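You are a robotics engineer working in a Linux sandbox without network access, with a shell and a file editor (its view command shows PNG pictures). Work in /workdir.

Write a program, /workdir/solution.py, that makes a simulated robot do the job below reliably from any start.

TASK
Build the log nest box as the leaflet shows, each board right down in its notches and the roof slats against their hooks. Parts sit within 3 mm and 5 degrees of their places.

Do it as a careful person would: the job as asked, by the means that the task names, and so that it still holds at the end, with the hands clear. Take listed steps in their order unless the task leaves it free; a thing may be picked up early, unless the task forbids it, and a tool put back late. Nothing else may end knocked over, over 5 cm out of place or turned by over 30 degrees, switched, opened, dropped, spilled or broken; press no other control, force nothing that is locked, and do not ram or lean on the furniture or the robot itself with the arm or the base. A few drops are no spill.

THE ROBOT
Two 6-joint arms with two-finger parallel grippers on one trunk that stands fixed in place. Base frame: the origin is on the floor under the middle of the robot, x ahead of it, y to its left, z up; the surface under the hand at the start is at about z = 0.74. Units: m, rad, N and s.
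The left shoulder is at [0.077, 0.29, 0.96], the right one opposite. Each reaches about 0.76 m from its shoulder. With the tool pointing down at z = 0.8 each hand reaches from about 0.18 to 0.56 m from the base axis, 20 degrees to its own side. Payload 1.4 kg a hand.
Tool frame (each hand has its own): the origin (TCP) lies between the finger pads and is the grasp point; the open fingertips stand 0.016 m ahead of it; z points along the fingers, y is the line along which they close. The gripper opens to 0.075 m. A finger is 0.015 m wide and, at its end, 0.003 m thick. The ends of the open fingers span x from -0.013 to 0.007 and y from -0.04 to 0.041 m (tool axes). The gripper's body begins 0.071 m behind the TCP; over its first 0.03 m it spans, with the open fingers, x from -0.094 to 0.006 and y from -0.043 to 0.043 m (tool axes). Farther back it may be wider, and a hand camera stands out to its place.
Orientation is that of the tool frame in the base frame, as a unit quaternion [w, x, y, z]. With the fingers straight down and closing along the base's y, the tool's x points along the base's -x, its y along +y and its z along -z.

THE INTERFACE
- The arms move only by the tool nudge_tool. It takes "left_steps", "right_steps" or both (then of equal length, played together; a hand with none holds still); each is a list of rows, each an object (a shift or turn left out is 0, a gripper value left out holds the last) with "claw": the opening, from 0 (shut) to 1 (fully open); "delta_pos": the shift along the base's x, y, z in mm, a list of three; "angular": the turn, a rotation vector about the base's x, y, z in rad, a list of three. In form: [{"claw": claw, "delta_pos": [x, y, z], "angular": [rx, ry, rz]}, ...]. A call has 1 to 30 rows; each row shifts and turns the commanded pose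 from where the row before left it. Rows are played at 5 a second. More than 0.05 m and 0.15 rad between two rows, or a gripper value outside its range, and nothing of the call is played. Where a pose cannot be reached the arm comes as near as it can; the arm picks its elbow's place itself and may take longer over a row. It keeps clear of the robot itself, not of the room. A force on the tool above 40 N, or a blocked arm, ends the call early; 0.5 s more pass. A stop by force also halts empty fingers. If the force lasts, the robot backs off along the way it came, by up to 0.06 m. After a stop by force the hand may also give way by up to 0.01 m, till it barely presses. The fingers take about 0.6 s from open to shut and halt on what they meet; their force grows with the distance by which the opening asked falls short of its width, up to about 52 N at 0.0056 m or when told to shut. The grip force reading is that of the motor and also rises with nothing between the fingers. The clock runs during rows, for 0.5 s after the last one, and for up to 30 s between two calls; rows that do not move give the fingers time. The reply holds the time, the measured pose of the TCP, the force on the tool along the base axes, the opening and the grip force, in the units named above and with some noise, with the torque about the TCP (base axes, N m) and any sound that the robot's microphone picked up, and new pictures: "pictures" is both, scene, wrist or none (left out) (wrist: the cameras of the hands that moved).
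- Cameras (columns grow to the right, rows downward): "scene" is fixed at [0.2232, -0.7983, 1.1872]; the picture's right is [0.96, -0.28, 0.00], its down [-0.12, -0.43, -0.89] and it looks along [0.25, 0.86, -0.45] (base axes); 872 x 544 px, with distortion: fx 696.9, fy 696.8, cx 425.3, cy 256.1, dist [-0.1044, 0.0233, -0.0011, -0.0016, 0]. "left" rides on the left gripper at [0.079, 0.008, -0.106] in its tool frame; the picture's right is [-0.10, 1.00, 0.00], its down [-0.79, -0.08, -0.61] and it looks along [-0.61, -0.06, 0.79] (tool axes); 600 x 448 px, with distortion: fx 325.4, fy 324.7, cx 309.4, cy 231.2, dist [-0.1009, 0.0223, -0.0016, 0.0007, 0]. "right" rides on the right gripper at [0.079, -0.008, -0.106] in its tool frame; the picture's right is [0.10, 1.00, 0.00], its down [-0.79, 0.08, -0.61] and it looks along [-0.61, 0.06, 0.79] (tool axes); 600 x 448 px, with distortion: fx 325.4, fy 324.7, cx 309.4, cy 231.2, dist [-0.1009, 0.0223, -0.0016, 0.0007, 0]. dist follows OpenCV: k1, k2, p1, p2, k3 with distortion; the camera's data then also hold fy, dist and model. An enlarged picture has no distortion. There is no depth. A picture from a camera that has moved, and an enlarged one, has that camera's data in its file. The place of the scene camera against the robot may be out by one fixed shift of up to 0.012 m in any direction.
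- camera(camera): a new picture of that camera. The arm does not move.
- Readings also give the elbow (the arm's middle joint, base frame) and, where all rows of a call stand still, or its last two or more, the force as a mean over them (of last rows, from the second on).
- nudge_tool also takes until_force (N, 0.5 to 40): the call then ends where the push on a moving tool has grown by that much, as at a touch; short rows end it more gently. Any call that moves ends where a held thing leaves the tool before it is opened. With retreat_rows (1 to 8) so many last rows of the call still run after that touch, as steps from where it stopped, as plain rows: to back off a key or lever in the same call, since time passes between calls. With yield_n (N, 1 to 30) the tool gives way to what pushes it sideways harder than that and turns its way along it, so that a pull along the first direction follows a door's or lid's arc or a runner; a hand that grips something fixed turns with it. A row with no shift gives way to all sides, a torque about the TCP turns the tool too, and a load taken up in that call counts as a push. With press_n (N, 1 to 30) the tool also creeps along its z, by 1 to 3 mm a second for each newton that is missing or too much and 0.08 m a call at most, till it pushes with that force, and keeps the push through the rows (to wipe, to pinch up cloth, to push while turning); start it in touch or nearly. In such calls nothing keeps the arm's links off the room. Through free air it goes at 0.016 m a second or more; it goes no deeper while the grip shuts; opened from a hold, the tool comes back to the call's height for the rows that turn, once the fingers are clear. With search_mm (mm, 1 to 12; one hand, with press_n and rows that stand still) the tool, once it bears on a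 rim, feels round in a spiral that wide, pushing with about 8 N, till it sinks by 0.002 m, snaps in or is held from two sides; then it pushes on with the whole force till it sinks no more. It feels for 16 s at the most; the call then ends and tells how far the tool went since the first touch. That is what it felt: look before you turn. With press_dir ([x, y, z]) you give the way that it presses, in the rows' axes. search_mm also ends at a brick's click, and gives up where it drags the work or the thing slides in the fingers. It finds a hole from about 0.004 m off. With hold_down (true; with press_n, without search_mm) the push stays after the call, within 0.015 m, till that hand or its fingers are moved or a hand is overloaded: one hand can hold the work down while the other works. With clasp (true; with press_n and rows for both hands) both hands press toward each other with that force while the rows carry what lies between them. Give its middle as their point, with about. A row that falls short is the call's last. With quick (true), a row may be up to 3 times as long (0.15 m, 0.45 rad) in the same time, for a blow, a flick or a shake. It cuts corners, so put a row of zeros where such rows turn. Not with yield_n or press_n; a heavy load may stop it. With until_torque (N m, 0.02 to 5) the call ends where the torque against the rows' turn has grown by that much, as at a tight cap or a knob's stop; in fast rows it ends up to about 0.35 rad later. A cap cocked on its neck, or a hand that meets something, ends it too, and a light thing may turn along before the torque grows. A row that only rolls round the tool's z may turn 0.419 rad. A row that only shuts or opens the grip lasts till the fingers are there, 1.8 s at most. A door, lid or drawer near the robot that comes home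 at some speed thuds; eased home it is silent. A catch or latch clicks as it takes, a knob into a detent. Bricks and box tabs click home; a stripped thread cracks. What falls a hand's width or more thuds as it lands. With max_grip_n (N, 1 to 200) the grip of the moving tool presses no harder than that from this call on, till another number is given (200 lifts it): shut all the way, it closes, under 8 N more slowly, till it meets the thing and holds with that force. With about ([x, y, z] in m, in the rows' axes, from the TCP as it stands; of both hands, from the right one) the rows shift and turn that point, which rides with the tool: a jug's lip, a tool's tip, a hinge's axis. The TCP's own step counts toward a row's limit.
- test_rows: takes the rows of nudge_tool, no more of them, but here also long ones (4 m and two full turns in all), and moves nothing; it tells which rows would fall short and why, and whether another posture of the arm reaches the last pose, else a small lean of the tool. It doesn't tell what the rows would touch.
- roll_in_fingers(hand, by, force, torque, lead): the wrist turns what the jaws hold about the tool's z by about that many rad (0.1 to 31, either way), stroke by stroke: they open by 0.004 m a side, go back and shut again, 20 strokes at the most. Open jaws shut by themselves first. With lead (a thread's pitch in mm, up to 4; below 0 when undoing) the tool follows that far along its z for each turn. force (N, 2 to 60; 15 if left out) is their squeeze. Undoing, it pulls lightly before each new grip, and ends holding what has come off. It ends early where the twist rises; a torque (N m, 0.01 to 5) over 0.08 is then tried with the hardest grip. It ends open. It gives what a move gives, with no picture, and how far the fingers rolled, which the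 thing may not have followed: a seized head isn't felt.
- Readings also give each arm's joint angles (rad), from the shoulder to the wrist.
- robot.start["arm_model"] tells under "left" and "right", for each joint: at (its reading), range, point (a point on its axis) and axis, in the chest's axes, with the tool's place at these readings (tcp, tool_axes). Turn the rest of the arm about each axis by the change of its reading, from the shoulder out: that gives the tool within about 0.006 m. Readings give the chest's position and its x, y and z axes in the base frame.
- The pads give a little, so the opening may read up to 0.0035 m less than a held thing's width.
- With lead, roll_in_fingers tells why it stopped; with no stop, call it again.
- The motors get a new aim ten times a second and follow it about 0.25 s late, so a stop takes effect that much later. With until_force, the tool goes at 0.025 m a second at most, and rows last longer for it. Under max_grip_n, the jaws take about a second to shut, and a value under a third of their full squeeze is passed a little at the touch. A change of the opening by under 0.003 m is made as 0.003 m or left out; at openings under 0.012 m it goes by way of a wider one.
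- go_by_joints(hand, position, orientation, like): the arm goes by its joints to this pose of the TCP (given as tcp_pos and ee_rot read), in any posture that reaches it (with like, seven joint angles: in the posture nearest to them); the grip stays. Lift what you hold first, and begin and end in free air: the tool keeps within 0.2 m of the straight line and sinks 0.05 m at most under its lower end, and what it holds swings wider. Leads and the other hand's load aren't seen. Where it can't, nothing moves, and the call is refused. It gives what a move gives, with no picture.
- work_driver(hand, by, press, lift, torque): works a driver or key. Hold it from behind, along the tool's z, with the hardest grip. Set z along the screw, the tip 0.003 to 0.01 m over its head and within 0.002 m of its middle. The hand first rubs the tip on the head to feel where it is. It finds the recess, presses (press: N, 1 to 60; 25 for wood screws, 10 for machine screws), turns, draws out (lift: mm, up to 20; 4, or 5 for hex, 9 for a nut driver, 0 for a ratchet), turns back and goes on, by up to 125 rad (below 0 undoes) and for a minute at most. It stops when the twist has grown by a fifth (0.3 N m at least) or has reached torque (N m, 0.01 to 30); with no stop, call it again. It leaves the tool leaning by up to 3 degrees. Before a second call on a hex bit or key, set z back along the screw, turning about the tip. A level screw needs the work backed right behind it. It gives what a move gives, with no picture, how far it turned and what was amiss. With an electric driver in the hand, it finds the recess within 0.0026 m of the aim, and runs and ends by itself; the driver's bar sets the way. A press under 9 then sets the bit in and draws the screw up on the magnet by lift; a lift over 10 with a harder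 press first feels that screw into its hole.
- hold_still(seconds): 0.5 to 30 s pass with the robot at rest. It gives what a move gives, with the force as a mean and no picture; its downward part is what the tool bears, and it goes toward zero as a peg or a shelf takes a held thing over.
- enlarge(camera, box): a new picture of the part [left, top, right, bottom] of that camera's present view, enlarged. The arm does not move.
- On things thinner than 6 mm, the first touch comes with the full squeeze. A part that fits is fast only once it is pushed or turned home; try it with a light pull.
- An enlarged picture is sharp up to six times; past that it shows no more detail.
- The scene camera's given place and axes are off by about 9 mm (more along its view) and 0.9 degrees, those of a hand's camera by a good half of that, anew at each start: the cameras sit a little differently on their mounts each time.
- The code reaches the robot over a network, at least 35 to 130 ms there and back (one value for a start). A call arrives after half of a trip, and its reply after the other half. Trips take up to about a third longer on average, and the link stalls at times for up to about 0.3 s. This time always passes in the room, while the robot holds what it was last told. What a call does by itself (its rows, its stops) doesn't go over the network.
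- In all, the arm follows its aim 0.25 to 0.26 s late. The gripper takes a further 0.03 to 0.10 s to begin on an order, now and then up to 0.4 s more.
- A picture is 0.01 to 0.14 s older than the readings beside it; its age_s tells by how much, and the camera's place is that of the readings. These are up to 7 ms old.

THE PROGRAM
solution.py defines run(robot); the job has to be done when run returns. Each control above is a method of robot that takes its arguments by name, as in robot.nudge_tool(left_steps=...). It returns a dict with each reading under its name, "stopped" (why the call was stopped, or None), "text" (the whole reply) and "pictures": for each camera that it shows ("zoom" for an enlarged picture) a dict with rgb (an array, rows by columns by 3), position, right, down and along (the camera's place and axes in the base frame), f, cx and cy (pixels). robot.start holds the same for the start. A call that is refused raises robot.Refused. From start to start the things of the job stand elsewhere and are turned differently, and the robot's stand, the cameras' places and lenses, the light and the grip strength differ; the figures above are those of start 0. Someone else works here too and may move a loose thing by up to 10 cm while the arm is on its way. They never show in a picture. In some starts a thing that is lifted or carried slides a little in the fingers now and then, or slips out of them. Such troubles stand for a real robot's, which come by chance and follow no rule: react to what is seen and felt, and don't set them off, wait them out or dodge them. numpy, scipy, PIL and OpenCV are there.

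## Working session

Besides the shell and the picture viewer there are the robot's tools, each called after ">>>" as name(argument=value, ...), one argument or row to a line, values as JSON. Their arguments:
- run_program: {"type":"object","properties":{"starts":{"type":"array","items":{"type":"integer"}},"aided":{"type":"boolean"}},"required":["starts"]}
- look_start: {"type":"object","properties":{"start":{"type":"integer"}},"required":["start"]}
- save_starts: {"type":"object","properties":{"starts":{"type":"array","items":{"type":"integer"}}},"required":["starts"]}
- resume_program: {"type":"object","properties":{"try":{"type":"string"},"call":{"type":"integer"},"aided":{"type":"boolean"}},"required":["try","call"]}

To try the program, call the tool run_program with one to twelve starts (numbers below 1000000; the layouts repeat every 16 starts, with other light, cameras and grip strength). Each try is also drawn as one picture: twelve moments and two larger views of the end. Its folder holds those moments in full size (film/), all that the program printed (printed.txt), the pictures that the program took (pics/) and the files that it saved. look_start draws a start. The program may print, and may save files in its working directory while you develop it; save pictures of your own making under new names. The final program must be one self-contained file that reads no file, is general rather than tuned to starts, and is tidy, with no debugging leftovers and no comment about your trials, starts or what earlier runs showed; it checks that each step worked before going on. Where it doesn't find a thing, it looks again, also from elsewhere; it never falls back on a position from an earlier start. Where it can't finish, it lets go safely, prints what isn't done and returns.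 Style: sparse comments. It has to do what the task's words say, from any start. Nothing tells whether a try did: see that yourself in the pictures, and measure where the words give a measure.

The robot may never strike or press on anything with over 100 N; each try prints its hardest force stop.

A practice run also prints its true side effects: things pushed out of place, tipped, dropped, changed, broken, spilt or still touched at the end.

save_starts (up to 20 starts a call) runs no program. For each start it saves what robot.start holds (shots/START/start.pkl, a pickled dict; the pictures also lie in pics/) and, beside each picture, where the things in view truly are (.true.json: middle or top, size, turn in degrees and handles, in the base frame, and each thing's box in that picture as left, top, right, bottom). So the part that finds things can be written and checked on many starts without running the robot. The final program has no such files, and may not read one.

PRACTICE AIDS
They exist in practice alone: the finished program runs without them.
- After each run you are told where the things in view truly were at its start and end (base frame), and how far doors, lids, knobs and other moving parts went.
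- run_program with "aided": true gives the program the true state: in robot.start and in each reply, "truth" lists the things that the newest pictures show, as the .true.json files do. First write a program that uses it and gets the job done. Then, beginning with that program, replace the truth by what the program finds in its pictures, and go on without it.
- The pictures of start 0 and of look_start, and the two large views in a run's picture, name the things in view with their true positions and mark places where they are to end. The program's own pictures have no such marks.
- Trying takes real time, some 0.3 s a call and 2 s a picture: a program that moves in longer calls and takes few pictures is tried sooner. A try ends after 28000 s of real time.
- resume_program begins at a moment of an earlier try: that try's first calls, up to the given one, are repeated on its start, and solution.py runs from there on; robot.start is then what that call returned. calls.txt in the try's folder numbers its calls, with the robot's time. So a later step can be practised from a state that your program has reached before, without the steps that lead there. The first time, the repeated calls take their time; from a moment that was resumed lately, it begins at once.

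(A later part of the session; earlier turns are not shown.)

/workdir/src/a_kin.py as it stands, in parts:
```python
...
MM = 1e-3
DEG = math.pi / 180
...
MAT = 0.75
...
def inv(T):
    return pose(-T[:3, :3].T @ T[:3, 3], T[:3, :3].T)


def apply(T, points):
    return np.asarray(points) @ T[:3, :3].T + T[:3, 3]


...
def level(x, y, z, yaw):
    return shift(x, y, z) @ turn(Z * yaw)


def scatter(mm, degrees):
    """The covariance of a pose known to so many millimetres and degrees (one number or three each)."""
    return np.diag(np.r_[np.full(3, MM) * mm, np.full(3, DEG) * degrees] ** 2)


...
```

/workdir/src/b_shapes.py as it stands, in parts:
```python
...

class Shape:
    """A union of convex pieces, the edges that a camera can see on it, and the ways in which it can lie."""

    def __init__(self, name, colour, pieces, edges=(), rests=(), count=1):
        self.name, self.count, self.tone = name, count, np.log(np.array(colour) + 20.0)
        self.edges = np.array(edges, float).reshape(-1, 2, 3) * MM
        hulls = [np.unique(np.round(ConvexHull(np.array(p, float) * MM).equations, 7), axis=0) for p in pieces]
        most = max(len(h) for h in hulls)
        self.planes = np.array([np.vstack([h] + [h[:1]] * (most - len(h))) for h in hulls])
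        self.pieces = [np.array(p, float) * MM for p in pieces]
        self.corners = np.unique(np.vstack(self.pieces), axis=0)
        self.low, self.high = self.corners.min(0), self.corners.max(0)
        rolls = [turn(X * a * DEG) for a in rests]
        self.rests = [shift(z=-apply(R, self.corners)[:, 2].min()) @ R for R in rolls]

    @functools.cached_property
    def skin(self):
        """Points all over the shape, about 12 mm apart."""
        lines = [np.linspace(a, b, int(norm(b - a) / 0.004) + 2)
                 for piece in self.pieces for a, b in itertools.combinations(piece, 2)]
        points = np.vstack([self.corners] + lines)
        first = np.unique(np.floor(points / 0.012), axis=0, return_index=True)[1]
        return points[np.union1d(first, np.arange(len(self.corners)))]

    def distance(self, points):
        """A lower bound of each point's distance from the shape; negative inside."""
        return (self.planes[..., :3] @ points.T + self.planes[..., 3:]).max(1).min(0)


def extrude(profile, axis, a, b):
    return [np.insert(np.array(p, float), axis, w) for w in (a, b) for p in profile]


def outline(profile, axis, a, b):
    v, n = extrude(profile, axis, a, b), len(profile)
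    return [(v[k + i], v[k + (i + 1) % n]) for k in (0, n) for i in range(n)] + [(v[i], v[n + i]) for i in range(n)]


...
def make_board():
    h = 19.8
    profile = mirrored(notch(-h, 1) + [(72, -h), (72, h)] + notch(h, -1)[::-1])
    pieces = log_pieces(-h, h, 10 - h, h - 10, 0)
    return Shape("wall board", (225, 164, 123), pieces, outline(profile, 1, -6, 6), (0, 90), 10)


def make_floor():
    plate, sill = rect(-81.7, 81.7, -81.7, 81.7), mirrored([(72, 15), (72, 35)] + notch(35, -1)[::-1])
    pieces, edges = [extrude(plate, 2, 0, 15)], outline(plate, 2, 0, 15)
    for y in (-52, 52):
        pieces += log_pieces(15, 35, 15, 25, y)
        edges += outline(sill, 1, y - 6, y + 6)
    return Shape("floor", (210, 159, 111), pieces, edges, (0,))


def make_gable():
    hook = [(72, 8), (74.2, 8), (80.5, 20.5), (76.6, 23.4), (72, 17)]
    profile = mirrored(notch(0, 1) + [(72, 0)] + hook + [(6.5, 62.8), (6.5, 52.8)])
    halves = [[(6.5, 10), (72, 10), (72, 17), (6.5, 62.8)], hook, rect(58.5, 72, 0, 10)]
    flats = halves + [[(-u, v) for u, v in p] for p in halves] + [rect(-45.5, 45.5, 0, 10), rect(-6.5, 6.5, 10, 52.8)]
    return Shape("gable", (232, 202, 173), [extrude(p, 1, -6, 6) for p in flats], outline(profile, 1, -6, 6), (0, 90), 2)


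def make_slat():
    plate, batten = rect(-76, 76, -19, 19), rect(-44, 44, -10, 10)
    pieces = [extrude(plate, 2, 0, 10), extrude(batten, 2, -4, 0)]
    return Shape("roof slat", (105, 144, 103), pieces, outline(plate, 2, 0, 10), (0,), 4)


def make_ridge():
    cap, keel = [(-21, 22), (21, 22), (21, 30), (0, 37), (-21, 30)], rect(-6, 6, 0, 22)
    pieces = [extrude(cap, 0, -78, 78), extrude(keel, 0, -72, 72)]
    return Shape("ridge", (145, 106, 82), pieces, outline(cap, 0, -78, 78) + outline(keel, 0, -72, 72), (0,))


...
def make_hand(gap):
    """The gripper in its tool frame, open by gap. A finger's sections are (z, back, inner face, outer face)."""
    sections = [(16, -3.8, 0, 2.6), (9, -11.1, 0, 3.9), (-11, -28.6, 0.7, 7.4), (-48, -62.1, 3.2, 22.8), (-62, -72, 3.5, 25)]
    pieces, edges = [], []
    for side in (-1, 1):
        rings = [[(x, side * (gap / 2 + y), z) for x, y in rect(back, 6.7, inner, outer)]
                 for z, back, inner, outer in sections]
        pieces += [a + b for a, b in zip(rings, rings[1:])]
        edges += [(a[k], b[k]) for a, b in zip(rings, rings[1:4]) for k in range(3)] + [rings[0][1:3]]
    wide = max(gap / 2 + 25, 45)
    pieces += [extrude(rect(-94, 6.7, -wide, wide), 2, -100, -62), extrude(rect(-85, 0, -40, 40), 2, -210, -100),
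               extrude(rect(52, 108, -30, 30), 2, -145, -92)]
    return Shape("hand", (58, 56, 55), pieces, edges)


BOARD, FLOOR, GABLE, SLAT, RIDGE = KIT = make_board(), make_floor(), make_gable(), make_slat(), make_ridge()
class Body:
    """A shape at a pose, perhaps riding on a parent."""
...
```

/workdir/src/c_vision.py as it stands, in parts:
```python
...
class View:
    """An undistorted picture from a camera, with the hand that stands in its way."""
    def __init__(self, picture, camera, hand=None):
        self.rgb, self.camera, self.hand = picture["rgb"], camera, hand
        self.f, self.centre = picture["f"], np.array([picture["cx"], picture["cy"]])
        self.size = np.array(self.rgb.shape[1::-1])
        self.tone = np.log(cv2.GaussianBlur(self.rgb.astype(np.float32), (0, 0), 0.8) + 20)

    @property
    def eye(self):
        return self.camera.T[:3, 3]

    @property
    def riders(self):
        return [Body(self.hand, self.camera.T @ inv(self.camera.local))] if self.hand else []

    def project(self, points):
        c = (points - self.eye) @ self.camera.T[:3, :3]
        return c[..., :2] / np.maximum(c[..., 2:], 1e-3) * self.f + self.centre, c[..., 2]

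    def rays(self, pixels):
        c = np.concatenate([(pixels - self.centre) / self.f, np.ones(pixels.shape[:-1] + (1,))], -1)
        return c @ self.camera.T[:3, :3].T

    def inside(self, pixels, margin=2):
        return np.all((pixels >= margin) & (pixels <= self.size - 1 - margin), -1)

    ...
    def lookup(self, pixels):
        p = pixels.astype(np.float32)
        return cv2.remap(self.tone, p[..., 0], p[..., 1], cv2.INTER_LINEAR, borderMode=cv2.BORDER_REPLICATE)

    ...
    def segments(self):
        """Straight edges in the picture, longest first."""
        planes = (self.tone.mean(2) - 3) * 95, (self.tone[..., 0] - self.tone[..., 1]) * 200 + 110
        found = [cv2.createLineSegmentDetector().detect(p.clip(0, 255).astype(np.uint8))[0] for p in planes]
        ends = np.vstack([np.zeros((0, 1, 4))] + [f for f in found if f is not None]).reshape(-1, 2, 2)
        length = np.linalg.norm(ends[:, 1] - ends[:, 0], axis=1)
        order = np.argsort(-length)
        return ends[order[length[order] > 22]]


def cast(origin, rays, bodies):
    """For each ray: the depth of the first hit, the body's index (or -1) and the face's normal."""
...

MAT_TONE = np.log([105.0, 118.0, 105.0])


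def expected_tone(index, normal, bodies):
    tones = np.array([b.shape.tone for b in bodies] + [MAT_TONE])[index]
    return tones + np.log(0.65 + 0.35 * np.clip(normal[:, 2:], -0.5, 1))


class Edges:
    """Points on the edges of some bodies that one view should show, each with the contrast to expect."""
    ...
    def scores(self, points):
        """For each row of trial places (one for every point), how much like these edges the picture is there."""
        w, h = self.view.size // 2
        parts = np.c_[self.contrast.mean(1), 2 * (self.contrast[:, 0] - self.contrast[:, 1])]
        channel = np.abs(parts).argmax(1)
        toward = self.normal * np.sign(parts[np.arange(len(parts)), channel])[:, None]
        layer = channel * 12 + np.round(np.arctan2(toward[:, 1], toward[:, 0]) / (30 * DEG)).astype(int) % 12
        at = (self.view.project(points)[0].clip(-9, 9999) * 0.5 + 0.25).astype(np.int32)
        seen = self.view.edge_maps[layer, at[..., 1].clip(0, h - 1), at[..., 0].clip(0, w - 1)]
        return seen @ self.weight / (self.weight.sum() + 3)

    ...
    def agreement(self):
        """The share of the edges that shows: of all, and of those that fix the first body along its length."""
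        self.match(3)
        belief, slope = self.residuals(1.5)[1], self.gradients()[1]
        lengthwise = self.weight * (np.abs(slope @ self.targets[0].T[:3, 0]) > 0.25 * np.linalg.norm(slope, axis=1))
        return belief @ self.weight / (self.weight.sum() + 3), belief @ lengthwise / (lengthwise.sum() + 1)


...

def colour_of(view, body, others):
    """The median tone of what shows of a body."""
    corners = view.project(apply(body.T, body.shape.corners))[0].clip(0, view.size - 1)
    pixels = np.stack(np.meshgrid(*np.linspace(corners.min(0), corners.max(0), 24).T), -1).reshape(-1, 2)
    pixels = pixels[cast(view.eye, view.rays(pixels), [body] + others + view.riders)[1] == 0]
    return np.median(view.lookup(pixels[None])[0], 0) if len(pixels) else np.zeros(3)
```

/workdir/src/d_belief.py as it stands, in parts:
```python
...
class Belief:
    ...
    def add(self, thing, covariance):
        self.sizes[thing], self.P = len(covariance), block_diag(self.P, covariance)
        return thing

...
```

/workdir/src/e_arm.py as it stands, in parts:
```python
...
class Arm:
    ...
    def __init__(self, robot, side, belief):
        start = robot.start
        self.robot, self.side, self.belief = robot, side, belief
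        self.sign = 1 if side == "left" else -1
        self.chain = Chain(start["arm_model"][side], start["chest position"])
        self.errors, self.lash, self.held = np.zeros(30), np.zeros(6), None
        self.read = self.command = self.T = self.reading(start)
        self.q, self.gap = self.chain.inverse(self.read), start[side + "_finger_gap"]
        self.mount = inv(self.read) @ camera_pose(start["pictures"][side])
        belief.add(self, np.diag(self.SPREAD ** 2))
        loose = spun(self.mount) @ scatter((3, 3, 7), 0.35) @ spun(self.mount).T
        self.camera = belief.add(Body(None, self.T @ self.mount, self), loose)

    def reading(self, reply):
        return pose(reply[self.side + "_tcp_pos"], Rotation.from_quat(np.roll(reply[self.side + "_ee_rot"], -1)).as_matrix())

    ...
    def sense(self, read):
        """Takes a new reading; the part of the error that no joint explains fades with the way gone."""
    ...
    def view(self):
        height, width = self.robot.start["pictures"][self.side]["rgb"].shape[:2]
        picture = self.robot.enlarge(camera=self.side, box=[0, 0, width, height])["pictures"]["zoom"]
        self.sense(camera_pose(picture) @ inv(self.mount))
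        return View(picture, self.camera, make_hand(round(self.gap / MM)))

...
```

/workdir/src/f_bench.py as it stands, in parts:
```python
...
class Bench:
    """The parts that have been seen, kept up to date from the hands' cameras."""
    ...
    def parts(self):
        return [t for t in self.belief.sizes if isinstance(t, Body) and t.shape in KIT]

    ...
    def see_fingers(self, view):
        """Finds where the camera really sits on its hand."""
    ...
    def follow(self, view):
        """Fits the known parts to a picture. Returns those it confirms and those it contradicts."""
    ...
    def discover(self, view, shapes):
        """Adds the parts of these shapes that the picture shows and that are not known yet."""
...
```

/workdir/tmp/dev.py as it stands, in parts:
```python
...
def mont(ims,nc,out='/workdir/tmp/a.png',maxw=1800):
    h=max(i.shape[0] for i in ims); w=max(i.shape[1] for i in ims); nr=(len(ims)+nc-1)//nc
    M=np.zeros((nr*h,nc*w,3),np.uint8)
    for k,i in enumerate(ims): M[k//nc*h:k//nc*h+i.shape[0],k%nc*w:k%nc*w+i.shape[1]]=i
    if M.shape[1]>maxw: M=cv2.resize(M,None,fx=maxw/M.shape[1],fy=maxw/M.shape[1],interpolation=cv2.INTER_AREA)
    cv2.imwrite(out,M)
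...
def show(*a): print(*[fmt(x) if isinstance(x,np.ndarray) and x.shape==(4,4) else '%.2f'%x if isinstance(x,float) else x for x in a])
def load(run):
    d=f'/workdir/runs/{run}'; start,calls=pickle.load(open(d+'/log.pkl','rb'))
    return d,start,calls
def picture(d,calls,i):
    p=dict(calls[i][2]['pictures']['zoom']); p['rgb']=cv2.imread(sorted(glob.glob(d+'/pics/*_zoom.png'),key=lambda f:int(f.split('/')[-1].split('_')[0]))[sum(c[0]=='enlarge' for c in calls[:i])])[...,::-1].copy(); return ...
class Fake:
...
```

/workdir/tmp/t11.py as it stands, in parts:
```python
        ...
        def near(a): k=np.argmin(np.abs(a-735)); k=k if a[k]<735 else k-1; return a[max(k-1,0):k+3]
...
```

View /workdir/tmp/a.png

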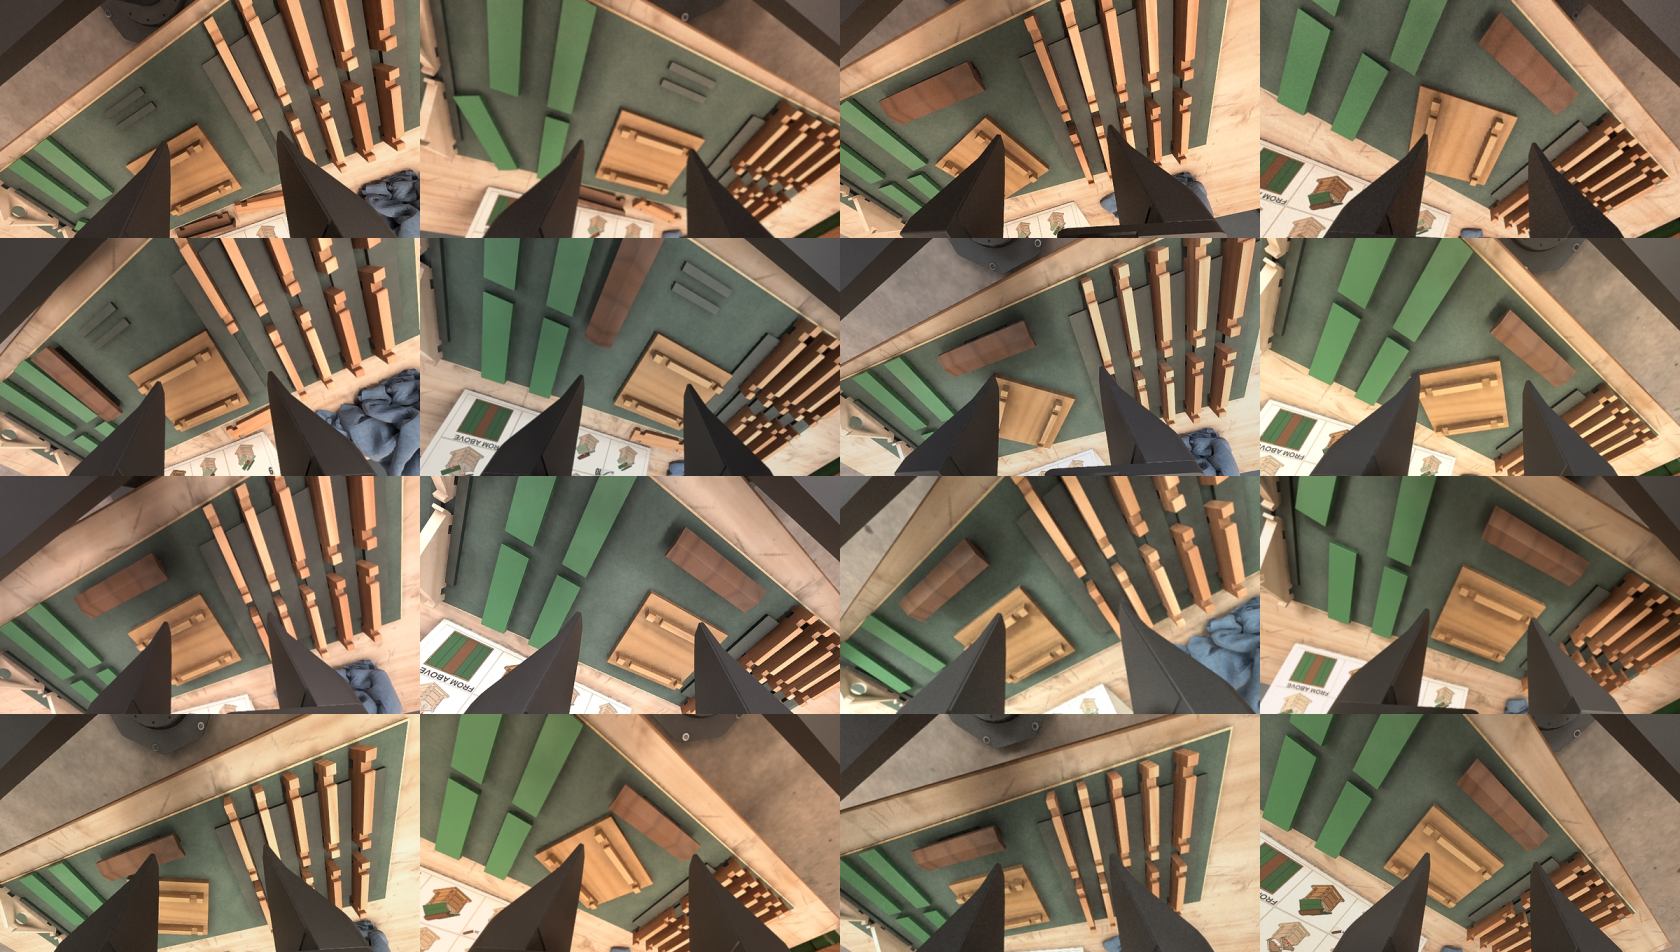

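```bash
cd /workdir && cat > tmp/t19.py <<'E'
exec(open('/workdir/tmp/dev.py').read())
def truth(n):
    T={}
    for c in ('scene','left','right'):
        for t in json.load(open(f'shots/{n%16}/pics/000_{c}.true.json'))['things']: T[tuple(t['centre'])]=t
    out=[]
    for t in T.values():
        x,y,z=t['centre'];nm=t['name'];yaw=t['yaw']*DEG
        if 'floor' in nm: out.append((FLOOR,level(x,y,MAT,yaw)))
        if 'board' in nm and z>.76: out.append((BOARD,level(x,y,MAT+.0198,yaw)))
        if 'gable' in nm: out.append((GABLE,level(x,y,MAT,yaw)))
        if 'slat' in nm: out.append((SLAT,level(x,y,MAT+.004,yaw+math.pi/2)))
        if 'ridge' in nm: print(n,t)
    return out
def grid(view,step=5):
    return np.stack(np.meshgrid(np.arange(3,view.size[0]-3,step),np.arange(3,view.size[1]-3,step)),-1).reshape(-1,2).astype(float)
if __name__=='__main__':
  data=[]
  for n in (17,18,19,22,23,25,27,28):
    d,start,calls=load(f'008_start{n}');r=Fake(start);B=Bench(r)
    for s,T in truth(n): B.belief.add(Body(s,T),scatter((.5,.5,.3),.4))
    k=0
    for i,c in enumerate(calls):
        if c[0]=='nudge_tool':
            arm=B.arms['right_steps' in c[1]];arm.sense(arm.reading(c[2]))
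        else:
            arm=B.arms[c[1]['camera']=='right'];r.pic=picture(d,calls,i);v=arm.view();B.see_fingers(v);seen,dbt=B.follow(v)
            if dbt: print(n,k,'doubted',[p.shape.name for p in dbt])
            if k in(2,7) and not any(p.shape is RIDGE for p in B.parts): B.discover(v,[RIDGE]); [show(n,'ridge',p.T) for p in B.parts if p.shape is RIDGE]
            px=grid(v);bodies=B.parts+v.riders;rays=v.rays(px);dep,idx,nor=cast(v.eye,rays,bodies)
            spot=v.eye+rays*((MAT-v.eye[2])/np.minimum(rays[:,2],-1e-3))[:,None]
            data.append((n,k,arm.side,v.lookup(px[None])[0],np.array([b.shape.name for b in bodies]+['none'])[idx],nor,spot));k+=1
  pickle.dump(data,open('tmp/col.pkl','wb'))
E
time python3 tmp/t19.py
```

```text
18 ridge (251.1 -64.3 750.0 | -98.2 tilt 0.0)
18 8 doubted ['ridge']
19 ridge (277.9 -148.5 753.5 | 179.0 tilt 0.3)
22 ridge (298.2 -3.4 752.8 | -97.6 tilt 0.8)
23 ridge (257.4 -22.6 750.0 | 87.9 tilt 0.0)
25 ridge (260.1 -47.5 752.4 | 96.3 tilt 0.7)
27 ridge (335.3 -51.3 752.6 | -97.0 tilt 0.2)
28 ridge (300.6 -75.5 753.2 | -101.6 tilt 0.6)
real	0m32.491s
user	0m51.301s
sys	0m0.499s
```

```bash
cd /workdir && cat > tmp/t20.py <<'E'
exec(open('/workdir/tmp/dev.py').read())
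data=pickle.load(open('tmp/col.pkl','rb'))
def feat(t): return np.c_[t.mean(1),t[:,0]-t[:,1],t[:,1]-t[:,2]]
S={}
for n,k,side,tone,name,nor,spot in data:
    f=feat(tone)
    on=(spot[:,0]>.2)&(spot[:,0]<.6)&(abs(spot[:,1])<.4)&(name!='hand')
    m=feat(MAT_TONE[None])[0]
    for w in ([.6,.15,.15],[.35,.07,.07],[.3,.05,.05]):
        ok=on&np.all(abs(f-m)<w,1); m=np.median(f[ok],0)
    if k in(2,7): print(n,k,m,ok.sum(),'hand',np.median(f[name=='hand'],0)-m)
    S.setdefault('mat',[]).append(f[ok]-m)
    tab=(name=='none')&(spot[:,0]>.3)&(spot[:,0]<.6)&(abs(spot[:,1])>.52)&(abs(spot[:,1])<.6)
    S.setdefault('table',[]).append(f[tab]-m)
    for s in KIT:
        for top in (1,0):
            sel=(name==s.name)&((nor[:,2]>.6)==top)
            S.setdefault(s.name+(' top' if top else ' side'),[]).append(f[sel]-m)
for k,v in S.items():
    a=np.vstack(v); med=np.array([np.median(x,0) for x in v if len(x)>15])
    print('%-16s'%k,'px10/50/90',*np.percentile(a,[10,50,90],axis=0).T,'medians 2/98',*np.percentile(med,[2,98],axis=0).T)
E
python3 tmp/t20.py
```

```text
17 2 [4.62 0.01 0.16] 1654 hand [-0.39  0.12 -0.07]
17 7 [4.75 0.   0.16] 2040 hand [-0.63  0.12 -0.07]
18 2 [4.71 0.   0.16] 1308 hand [-0.58  0.12 -0.07]
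18 7 [ 4.67 -0.02  0.14] 1936 hand [-0.51  0.12 -0.07]
19 2 [ 4.64 -0.03  0.12] 1405 hand [-0.39  0.12 -0.07]
19 7 [ 4.67 -0.09  0.08] 1887 hand [-0.58  0.13 -0.07]
22 2 [ 4.73 -0.06  0.12] 1163 hand [-0.35  0.09 -0.12]
22 7 [ 4.79 -0.04  0.18] 1726 hand [-0.33  0.1  -0.11]
23 2 [ 4.65 -0.02  0.1 ] 1248 hand [-0.14  0.11 -0.07]
23 7 [ 4.75 -0.06  0.08] 2116 hand [-0.24  0.12 -0.07]
25 2 [ 4.61 -0.07  0.13] 1369 hand [-0.05  0.1  -0.08]
25 7 [ 4.56 -0.03  0.16] 1818 hand [-0.2   0.11 -0.07]
27 2 [ 4.82 -0.05  0.16] 1001 hand [-0.49  0.13 -0.07]
27 7 [4.75 0.01 0.19] 1597 hand [-0.43  0.14 -0.07]
28 2 [ 4.65 -0.07  0.14] 1073 hand [-0.25  0.11 -0.08]
28 7 [ 4.59 -0.04  0.15] 1697 hand [-0.18  0.12 -0.07]
mat              px10/50/90 [-0.19  0.    0.15] [-0.02  0.    0.02] [-0.01  0.    0.01] medians 2/98 [-0.  0.] [0. 0.] [0. 0.]
table            px10/50/90 [-0.38  0.55  0.75] [0.04 0.19 0.24] [0.01 0.04 0.23] medians 2/98 [-0.6   0.93] [-0.11  0.23] [-0.01  0.27]
wall board top   px10/50/90 [0.29 0.55 0.71] [0.16 0.28 0.37] [0.09 0.14 0.18] medians 2/98 [0.38 0.69] [0.17 0.36] [0.1  0.17]
wall board side  px10/50/90 [-0.56 -0.26  0.12] [0.25 0.38 0.44] [0.07 0.16 0.21] medians 2/98 [-0.49  0.09] [0.29 0.42] [0.11 0.19]
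floor top        px10/50/90 [0.21 0.39 0.52] [0.28 0.31 0.33] [0.16 0.19 0.21] medians 2/98 [0.3  0.52] [0.3  0.32] [0.17 0.21]
floor side       px10/50/90 [-0.44 -0.14  0.21] [0.23 0.33 0.38] [0.1  0.2  0.24] medians 2/98 [-0.41  0.29] [0.29 0.36] [0.14 0.23]
gable top        px10/50/90 [0.49 0.66 0.85] [0.07 0.16 0.22] [-0.08  0.02  0.04] medians 2/98 [0.49 0.94] [0.06 0.21] [-0.12  0.04]
gable side       px10/50/90 [-0.13  0.32  0.56] [0.14 0.21 0.23] [0.01 0.05 0.08] medians 2/98 [0.01 0.49] [0.16 0.22] [-0.02  0.08]
roof slat top    px10/50/90 [0.05 0.19 0.37] [-0.24 -0.18 -0.09] [0.09 0.16 0.2 ] medians 2/98 [0.02 0.38] [-0.23 -0.08] [0.08 0.2 ]
roof slat side   px10/50/90 [-0.63 -0.42 -0.16] [-0.28 -0.2  -0.1 ] [0.09 0.17 0.23] medians 2/98 [-0.66 -0.26] [-0.26 -0.13] [0.13 0.2 ]
ridge top        px10/50/90 [-0.09  0.07  0.17] [0.29 0.33 0.35] [0.04 0.07 0.1 ] medians 2/98 [-0.06  0.16] [0.31 0.35] [0.06 0.09]
ridge side       px10/50/90 [-0.91 -0.53 -0.3 ] [0.2  0.31 0.35] [0.03 0.08 0.11] medians 2/98 [-0.81 -0.38] [0.19 0.34] [0.02 0.1 ]
```

```bash
cd /workdir && sed -i "s/if k in(2,7): print(n,k,m,ok.sum(),'hand',np.median(f\[name=='hand'\],0)-m)/if n in(19,25): print(n,k,side,m,ok.sum(),'hand',np.median(f[name=='hand'],0))/" tmp/t20.py && python3 tmp/t20.py | head -22
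cat > tmp/t21.py <<'E'
exec(open('/workdir/tmp/dev.py').read())
ims=[]
for n,ks,box in ((17,(3,8),None),(19,(3,8),None)):
    d,start,calls=load(f'008_start{n}')
    idx=[i for i,c in enumerate(calls) if c[0]=='enlarge']
    for k in ks: ims.append(cv2.resize(picture(d,calls,idx[k])['rgb'][:300,60:540,::-1],None,fx=1.5,fy=1.5,interpolation=cv2.INTER_CUBIC))
mont(ims,2)
E
python3 tmp/t21.py
```

```text
19 0 left [ 4.85 -0.01  0.12] 573 hand [4.43 0.08 0.04]
19 1 right [ 4.71 -0.09  0.08] 1830 hand [4.13 0.03 0.01]
19 2 left [ 4.64 -0.03  0.12] 1405 hand [4.25 0.1  0.05]
19 3 left [ 4.76 -0.03  0.13] 1319 hand [4.31 0.11 0.07]
19 4 left [ 4.78 -0.03  0.13] 335 hand [4.26 0.1  0.05]
19 5 left [ 4.91 -0.03  0.13] 594 hand [4.36 0.09 0.04]
19 6 left [4.91 0.04 0.11] 626 hand [4.41 0.09 0.05]
19 7 right [ 4.67 -0.09  0.08] 1887 hand [4.09 0.04 0.01]
19 8 right [ 4.79 -0.09  0.09] 1503 hand [4.12 0.04 0.02]
19 9 right [ 4.71 -0.1   0.09] 676 hand [4.11 0.03 0.02]
19 10 right [ 4.71 -0.09  0.09] 1141 hand [4.1  0.03 0.01]
25 0 left [ 4.65 -0.08  0.13] 1543 hand [4.62 0.01 0.04]
25 1 right [ 4.53 -0.03  0.17] 1998 hand [4.46 0.07 0.08]
25 2 left [ 4.61 -0.07  0.13] 1369 hand [4.56 0.02 0.05]
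25 3 left [ 4.67 -0.08  0.13] 1290 hand [4.36 0.04 0.07]
25 4 left [ 4.35 -0.01  0.12] 247 hand [4.54 0.02 0.05]
25 5 left [ 4.63 -0.07  0.13] 608 hand [4.64 0.01 0.04]
25 6 left [ 4.46 -0.01  0.12] 444 hand [4.48 0.02 0.05]
25 7 right [ 4.56 -0.03  0.16] 1818 hand [4.36 0.08 0.09]
25 8 right [ 4.39 -0.03  0.16] 1476 hand [4.17 0.08 0.09]
25 9 right [ 4.68 -0.05  0.16] 940 hand [4.56 0.07 0.08]
25 10 right [ 4.62 -0.03  0.17] 984 hand [4.72 0.07 0.07]
```

View /workdir/tmp/a.png

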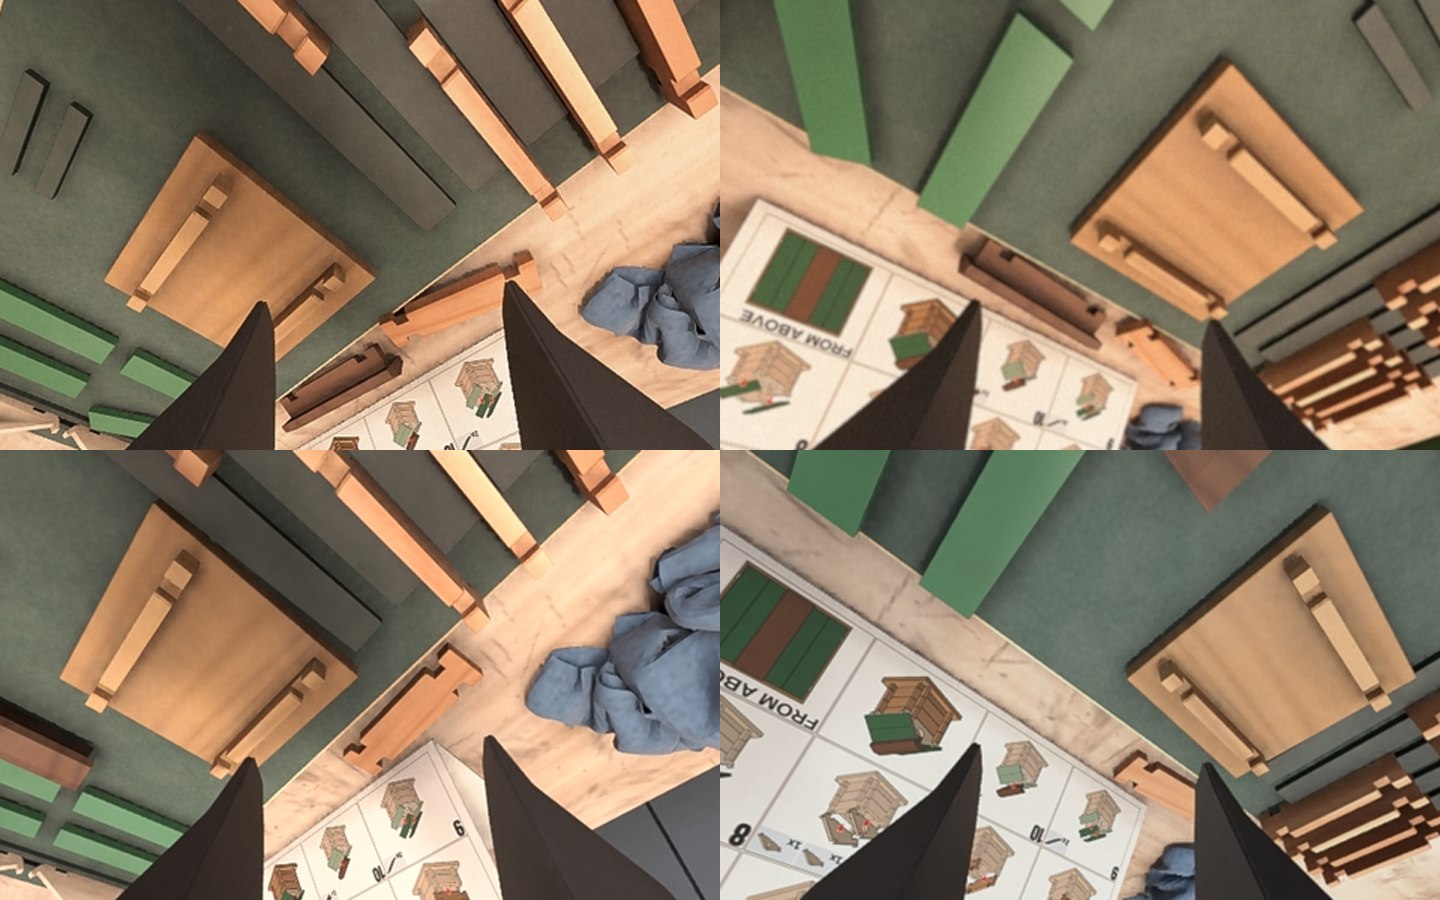

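```bash
cd /workdir && python3 - <<'E'
import re
s=open('src/b_shapes.py').read()
s=s.replace('''class Shape:
    """A union of convex pieces, the edges that a camera can see on it, and the ways in which it can lie."""

    def __init__(self, name, colour, pieces, edges=(), rests=(), count=1):
        self.name, self.count, self.tone = name, count, np.log(np.array(colour) + 20.0)
''','''SHADE = np.array([[1 / 3, 1, 0], [1 / 3, -1, 1], [1 / 3, 0, -1]])


class Shape:
    """A union of convex pieces, the edges that a camera can see on it, and the ways in which it can lie.

    Its shades are ranges of log brightness, red over green and green over blue, all against the mat's.
    """

    def __init__(self, name, shades, pieces, edges=(), rests=(), count=1):
        self.name, self.count, self.shades = name, count, np.array(shades).T
        self.tone = np.r_[self.shades[1, 0] - 0.3, self.shades.mean(0)[1:]] @ np.linalg.inv(SHADE)
''')
s=s.replace('''    def distance(self, points):''','''    def like(self, tone, margin=0.0):
        shade = tone @ SHADE
        return np.all((shade > self.shades[0] - margin) & (shade < self.shades[1] + margin), -1)

    def distance(self, points):''')
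s=s.replace('(225, 164, 123)','((-0.8, 0.9), (0.14, 0.48), (0.075, 0.24))')
s=s.replace('(210, 159, 111)','((-0.6, 0.7), (0.23, 0.41), (0.13, 0.27))')
s=s.replace('''    return Shape("gable", (232, 202, 173), [extrude(p, 1, -6, 6) for p in flats], outline(profile, 1, -6, 6), (0, 90), 2)''',
'''    pieces, shades = [extrude(p, 1, -6, 6) for p in flats], ((-0.3, 1.1), (0.03, 0.26), (-0.16, 0.09))
    return Shape("gable", shades, pieces, outline(profile, 1, -6, 6), (0, 90), 2)''')
s=s.replace('(105, 144, 103)','((-0.8, 0.6), (-0.33, -0.06), (0.05, 0.27))')
s=s.replace('''    return Shape("ridge", (145, 106, 82), pieces, outline(cap, 0, -78, 78) + outline(keel, 0, -72, 72), (0,))''',
'''    edges = outline(cap, 0, -78, 78) + outline(keel, 0, -72, 72)
    return Shape("ridge", ((-1.0, 0.35), (0.2, 0.39), (0.01, 0.125)), pieces, edges, (0, 55.7, 161.6))''')
s=s.replace('(58, 56, 55)','((-0.9, -0.1), (0.08, 0.16), (-0.12, -0.04))')
s=s.replace('''outline(plate, 2, 0, 10), (0,), 4)''','''outline(plate, 2, 0, 10), (0, 180), 4)''')
open('src/b_shapes.py','w').write(s)

s=open('src/c_vision.py').read()
s=s.replace('''        self.tone = np.log(cv2.GaussianBlur(self.rgb.astype(np.float32), (0, 0), 0.8) + 20)
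''','''        self.tone = np.log(cv2.GaussianBlur(self.rgb.astype(np.float32), (0, 0), 0.8) + 20)
        self.grid = np.mgrid[3:self.size[0]:6, 3:self.size[1]:6].reshape(2, -1).T.astype(float)

    def balance(self, mat, weight):
        """Makes the tones relative to the mat's shade. Refines that shade from this picture and returns it."""
        shades, rays = self.lookup(self.grid[None])[0] @ SHADE, self.rays(self.grid)
        hand, spots = cast(self.eye, rays, self.riders)[1] == 0, self.ground(rays)
        if mat is None:
            mat = np.r_[4.7, np.median(shades[hand], 0)[1:] - self.hand.shades.mean(0)[1:]]
        shades, found = shades[~hand & (np.abs(spots[:, :2] - [0.4, 0]) < [0.2, 0.4]).all(1)], mat
        for window in (0.05, 0.035) if weight else (0.07, 0.045, 0.035):
            alike = shades[np.all(np.abs(shades - found) < [0.7, window, window], 1)]
            found = np.median(alike, 0) if len(alike) > 60 else found
        mat = np.r_[found[0], (mat[1:] * weight + found[1:] * (len(alike) + 1)) / (weight + len(alike) + 1)]
        self.tone -= (mat @ np.linalg.inv(SHADE)).astype(np.float32)
        return mat, weight + len(alike)
''')
s=s.replace('''    def inside(self, pixels''','''    def ground(self, rays, height=MAT):
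        return self.eye + rays * (height - self.eye[2]) / np.minimum(rays[..., 2:], -1e-3)

    def inside(self, pixels''')
s=s.replace('''    @functools.cached_property
    def edge_maps''','''    @functools.cached_property
    def patches(self):
        """For each kind of part, a half-size map of where its shades are near."""
        return {s: cv2.dilate(s.like(self.tone[::2, ::2]).astype(np.uint8), np.ones((3, 3))) for s in KIT}

    def halved(self, points):
        at = (self.project(points)[0].clip(-9, 9999) * 0.5 + 0.25).astype(np.int32).clip(0, self.size // 2 - 1)
        return at[..., 1], at[..., 0]

    @functools.cached_property
    def edge_maps''')
s=s.replace('''        planes = (self.tone.mean(2) - 3) * 95, (self.tone[..., 0] - self.tone[..., 1]) * 200 + 110''','''        planes = self.tone.mean(2) * 95 + 150, (self.tone[..., 0] - self.tone[..., 1]) * 200 + 100''')
s=s.replace('''MAT_TONE = np.log([105.0, 118.0, 105.0])


''','')
s=s.replace("+ [MAT_TONE])","+ [np.zeros(3)])")
s=s.replace('''        w, h = self.view.size // 2
''','')
s=s.replace('''        at = (self.view.project(points)[0].clip(-9, 9999) * 0.5 + 0.25).astype(np.int32)
        seen = self.view.edge_maps[layer, at[..., 1].clip(0, h - 1), at[..., 0].clip(0, w - 1)]
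        return seen @ self.weight / (self.weight.sum() + 3)''','''        return self.view.edge_maps[(layer, *self.view.halved(points))] @ self.weight / (self.weight.sum() + 3)''')
s=s[:s.index('def colour_of')]+'''def purity(view, body, others):
    """The share of what should show of a body that has its shades."""
    corners = view.project(apply(body.T, body.shape.corners))[0].clip(0, view.size - 1)
    pixels = np.stack(np.meshgrid(*np.linspace(corners.min(0), corners.max(0), 28).T), -1).reshape(-1, 2)
    rays = view.rays(pixels)
    depth, index, _ = cast(view.eye, rays, [body] + [b for b in others if b is not body] + view.riders)
    racked = view.eye[2] + rays[:, 2] * depth.clip(0, 9) < MAT + 0.01 * (body.shape is not SLAT and body.T[2, 2] > 0.9)
    pixels = pixels[(index == 0) & ~racked] if np.any((index == 0) & ~racked) else pixels[index == 0]
    return body.shape.like(view.lookup(pixels[None])[0]).mean() if len(pixels) else 0.5
'''
open('src/c_vision.py','w').write(s)

s=open('src/e_arm.py').read()
s=s.replace('''        return View(picture, self.camera, make_hand(round(self.gap / MM)))''','''        view = View(picture, self.camera, make_hand(round(self.gap / MM)))
        self.mat = view.balance(*self.mat)
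        return view''')
s=s.replace('''self.errors, self.lash, self.held = np.zeros(30), np.zeros(6), None''','''self.errors, self.lash, self.held, self.mat = np.zeros(30), np.zeros(6), None, (None, 0)''')
open('src/e_arm.py','w').write(s)
E
cat > tmp/t22.py <<'E'
exec(open('/workdir/tmp/t19.py').read().split("if __name__")[0])
S={}
for run in ['008_start%d'%n for n in (17,18,19,22,23,25,27,28)]+['006_start%d'%n for n in (4,5,8,10,13,15)]:
    n=int(run.split('start')[1]);d,start,calls=load(run);r=Fake(start);B=Bench(r)
    for s,T in truth(n): B.belief.add(Body(s,T),scatter((.5,.5,.3),.4))
    k=0
    for i,c in enumerate(calls):
        if c[0]=='nudge_tool':
            arm=B.arms['right_steps' in c[1]];arm.sense(arm.reading(c[2]))
        else:
            arm=B.arms[c[1]['camera']=='right'];r.pic=picture(d,calls,i);v=arm.view();B.see_fingers(v);seen,dbt=B.follow(v)
            for p in seen+dbt:
                e=Edges(v,[p],B.parts);due=e.weight.sum()
                if due>15: S.setdefault(p.shape.name,[]).append((purity(v,p,B.parts),*e.agreement(),due,n,k))
            k+=1
    print(n,[a.mat for a in B.arms])
for k,v in S.items():
    v=np.array(v);print(k,len(v),*np.percentile(v[:,:3],[1,5,25,50],axis=0).T); print(v[np.argsort(v[:,0])[:4]].tolist().__repr__()[:0],*v[np.argsort(v[:,0])[:4]])
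E
time python3 tmp/t22.py
```

```text
17 [(array([4.76, 0.01, 0.16]), 4576), (array([4.68, 0.  , 0.16]), 5903)]
18 [(array([4.9 , 0.  , 0.16]), 2853), (array([ 4.85, -0.02,  0.14]), 5037)]
19 [(array([ 4.98, -0.03,  0.13]), 2887), (array([ 4.7 , -0.09,  0.08]), 5230)]
22 [(array([ 4.86, -0.06,  0.12]), 3623), (array([ 4.89, -0.04,  0.18]), 4993)]
23 [(array([ 4.87, -0.02,  0.1 ]), 3108), (array([ 4.78, -0.06,  0.08]), 6096)]
25 [(array([ 4.55, -0.08,  0.13]), 3676), (array([ 4.59, -0.03,  0.16]), 5252)]
27 [(array([ 4.79, -0.05,  0.16]), 2388), (array([4.79, 0.01, 0.19]), 4769)]
28 [(array([ 4.68, -0.07,  0.14]), 2551), (array([ 4.55, -0.04,  0.15]), 4830)]
4 [(array([ 4.9 , -0.02,  0.16]), 2505), (array([ 4.92, -0.07,  0.16]), 4155)]
5 [(array([ 4.83, -0.07,  0.14]), 2619), (array([ 4.73, -0.07,  0.15]), 4320)]
8 [(array([ 4.78, -0.09,  0.12]), 3128), (array([ 4.85, -0.06,  0.14]), 1491)]
10 [(array([ 4.74, -0.07,  0.12]), 2467), (array([ 4.78, -0.06,  0.14]), 3377)]
13 [(array([ 4.76, -0.01,  0.15]), 1183), (array([ 4.61, -0.02,  0.17]), 3468)]
15 [(array([ 4.71, -0.07,  0.13]), 1969), (array([ 4.53, -0.08,  0.14]), 2539)]
floor 102 [0.88 0.91 0.95 0.98] [0.7  0.75 0.84 0.89] [0.74 0.8  0.86 0.9 ]
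 [  0.81   0.92   0.9  129.1   22.    10.  ] [ 0.88  0.87  0.77 33.09  8.    8.  ] [  0.89   0.9    0.94 135.72  22.     1.  ] [  0.9    0.92   0.93 130.94  27.     1.  ]
wall board 747 [0.58 0.75 0.93 0.97] [0.59 0.69 0.78 0.83] [0.47 0.57 0.71 0.77]
 [ 0.48  0.86  0.88 29.98 27.    2.  ] [ 0.49  0.88  0.83 61.55 22.    2.  ] [ 0.51  0.72  0.8  29.68 27.    8.  ] [ 0.54  0.67  0.76 40.54 19.    8.  ]
gable 120 [0.64 0.84 0.99 1.  ] [0.41 0.59 0.7  0.77] [0.41 0.44 0.62 0.72]
 [ 0.5   0.39  0.43 43.25 17.    0.  ] [ 0.64  0.7   0.72 24.15 25.    2.  ] [ 0.66  0.81  0.88 81.43 25.    1.  ] [ 0.71  0.62  0.65 24.9  25.    3.  ]
roof slat 218 [0.26 0.51 0.98 0.99] [0.75 0.79 0.84 0.86] [0.44 0.55 0.72 0.8 ]
 [ 0.14  0.87  0.8  52.07  4.    6.  ] [ 0.16  0.86  0.83 50.15  4.    0.  ] [ 0.26  0.83  0.76 65.16 19.   10.  ] [ 0.26  0.84  0.66 63.31 13.    6.  ]
real	0m40.721s
user	1m17.002s
sys	0m0.918s
```

```bash
cd /workdir && cat > tmp/t23.py <<'E'
exec(open('/workdir/tmp/t19.py').read().split("if __name__")[0])
ims=[]
for run,K in (('006_start4',0),('008_start19',10),('006_start13',6),('008_start27',2)):
    n=int(run.split('start')[1]);d,start,calls=load(run);r=Fake(start);B=Bench(r)
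    for s,T in truth(n): B.belief.add(Body(s,T),scatter((.5,.5,.3),.4))
    k=0
    for i,c in enumerate(calls):
        if c[0]=='nudge_tool':
            arm=B.arms['right_steps' in c[1]];arm.sense(arm.reading(c[2]))
        else:
            arm=B.arms[c[1]['camera']=='right'];r.pic=picture(d,calls,i);v=arm.view();B.see_fingers(v);seen,dbt=B.follow(v)
            if k==K:
                ims.append(v.rgb[:300,:,::-1])
                for p in seen:
                    if purity(v,p,B.parts)<.7:
                        idx=cast(v.eye,v.rays(v.grid),B.parts+v.riders)[1]==B.parts.index(p)
                        print(run,p.shape.name,*np.percentile(v.lookup(v.grid[idx][None])[0]@SHADE,[10,50,90],axis=0).T)
                break
            k+=1
mont(ims,2)
E
python3 tmp/t23.py
```

```text
006_start4 roof slat [-0.54  0.41  0.44] [-0.17 -0.06 -0.04] [0.06 0.07 0.11]
006_start4 roof slat [0.22 0.42 0.44] [-0.07 -0.04 -0.03] [0.05 0.06 0.07]
008_start19 roof slat [0.02 0.44 0.48] [-0.1  -0.04 -0.02] [0.04 0.06 0.1 ]
006_start13 roof slat [0.03 0.42 0.45] [-0.11 -0.05 -0.04] [0.05 0.06 0.1 ]
008_start27 wall board [-0.03  0.63  0.66] [0.13 0.16 0.38] [0.06 0.07 0.19]
```

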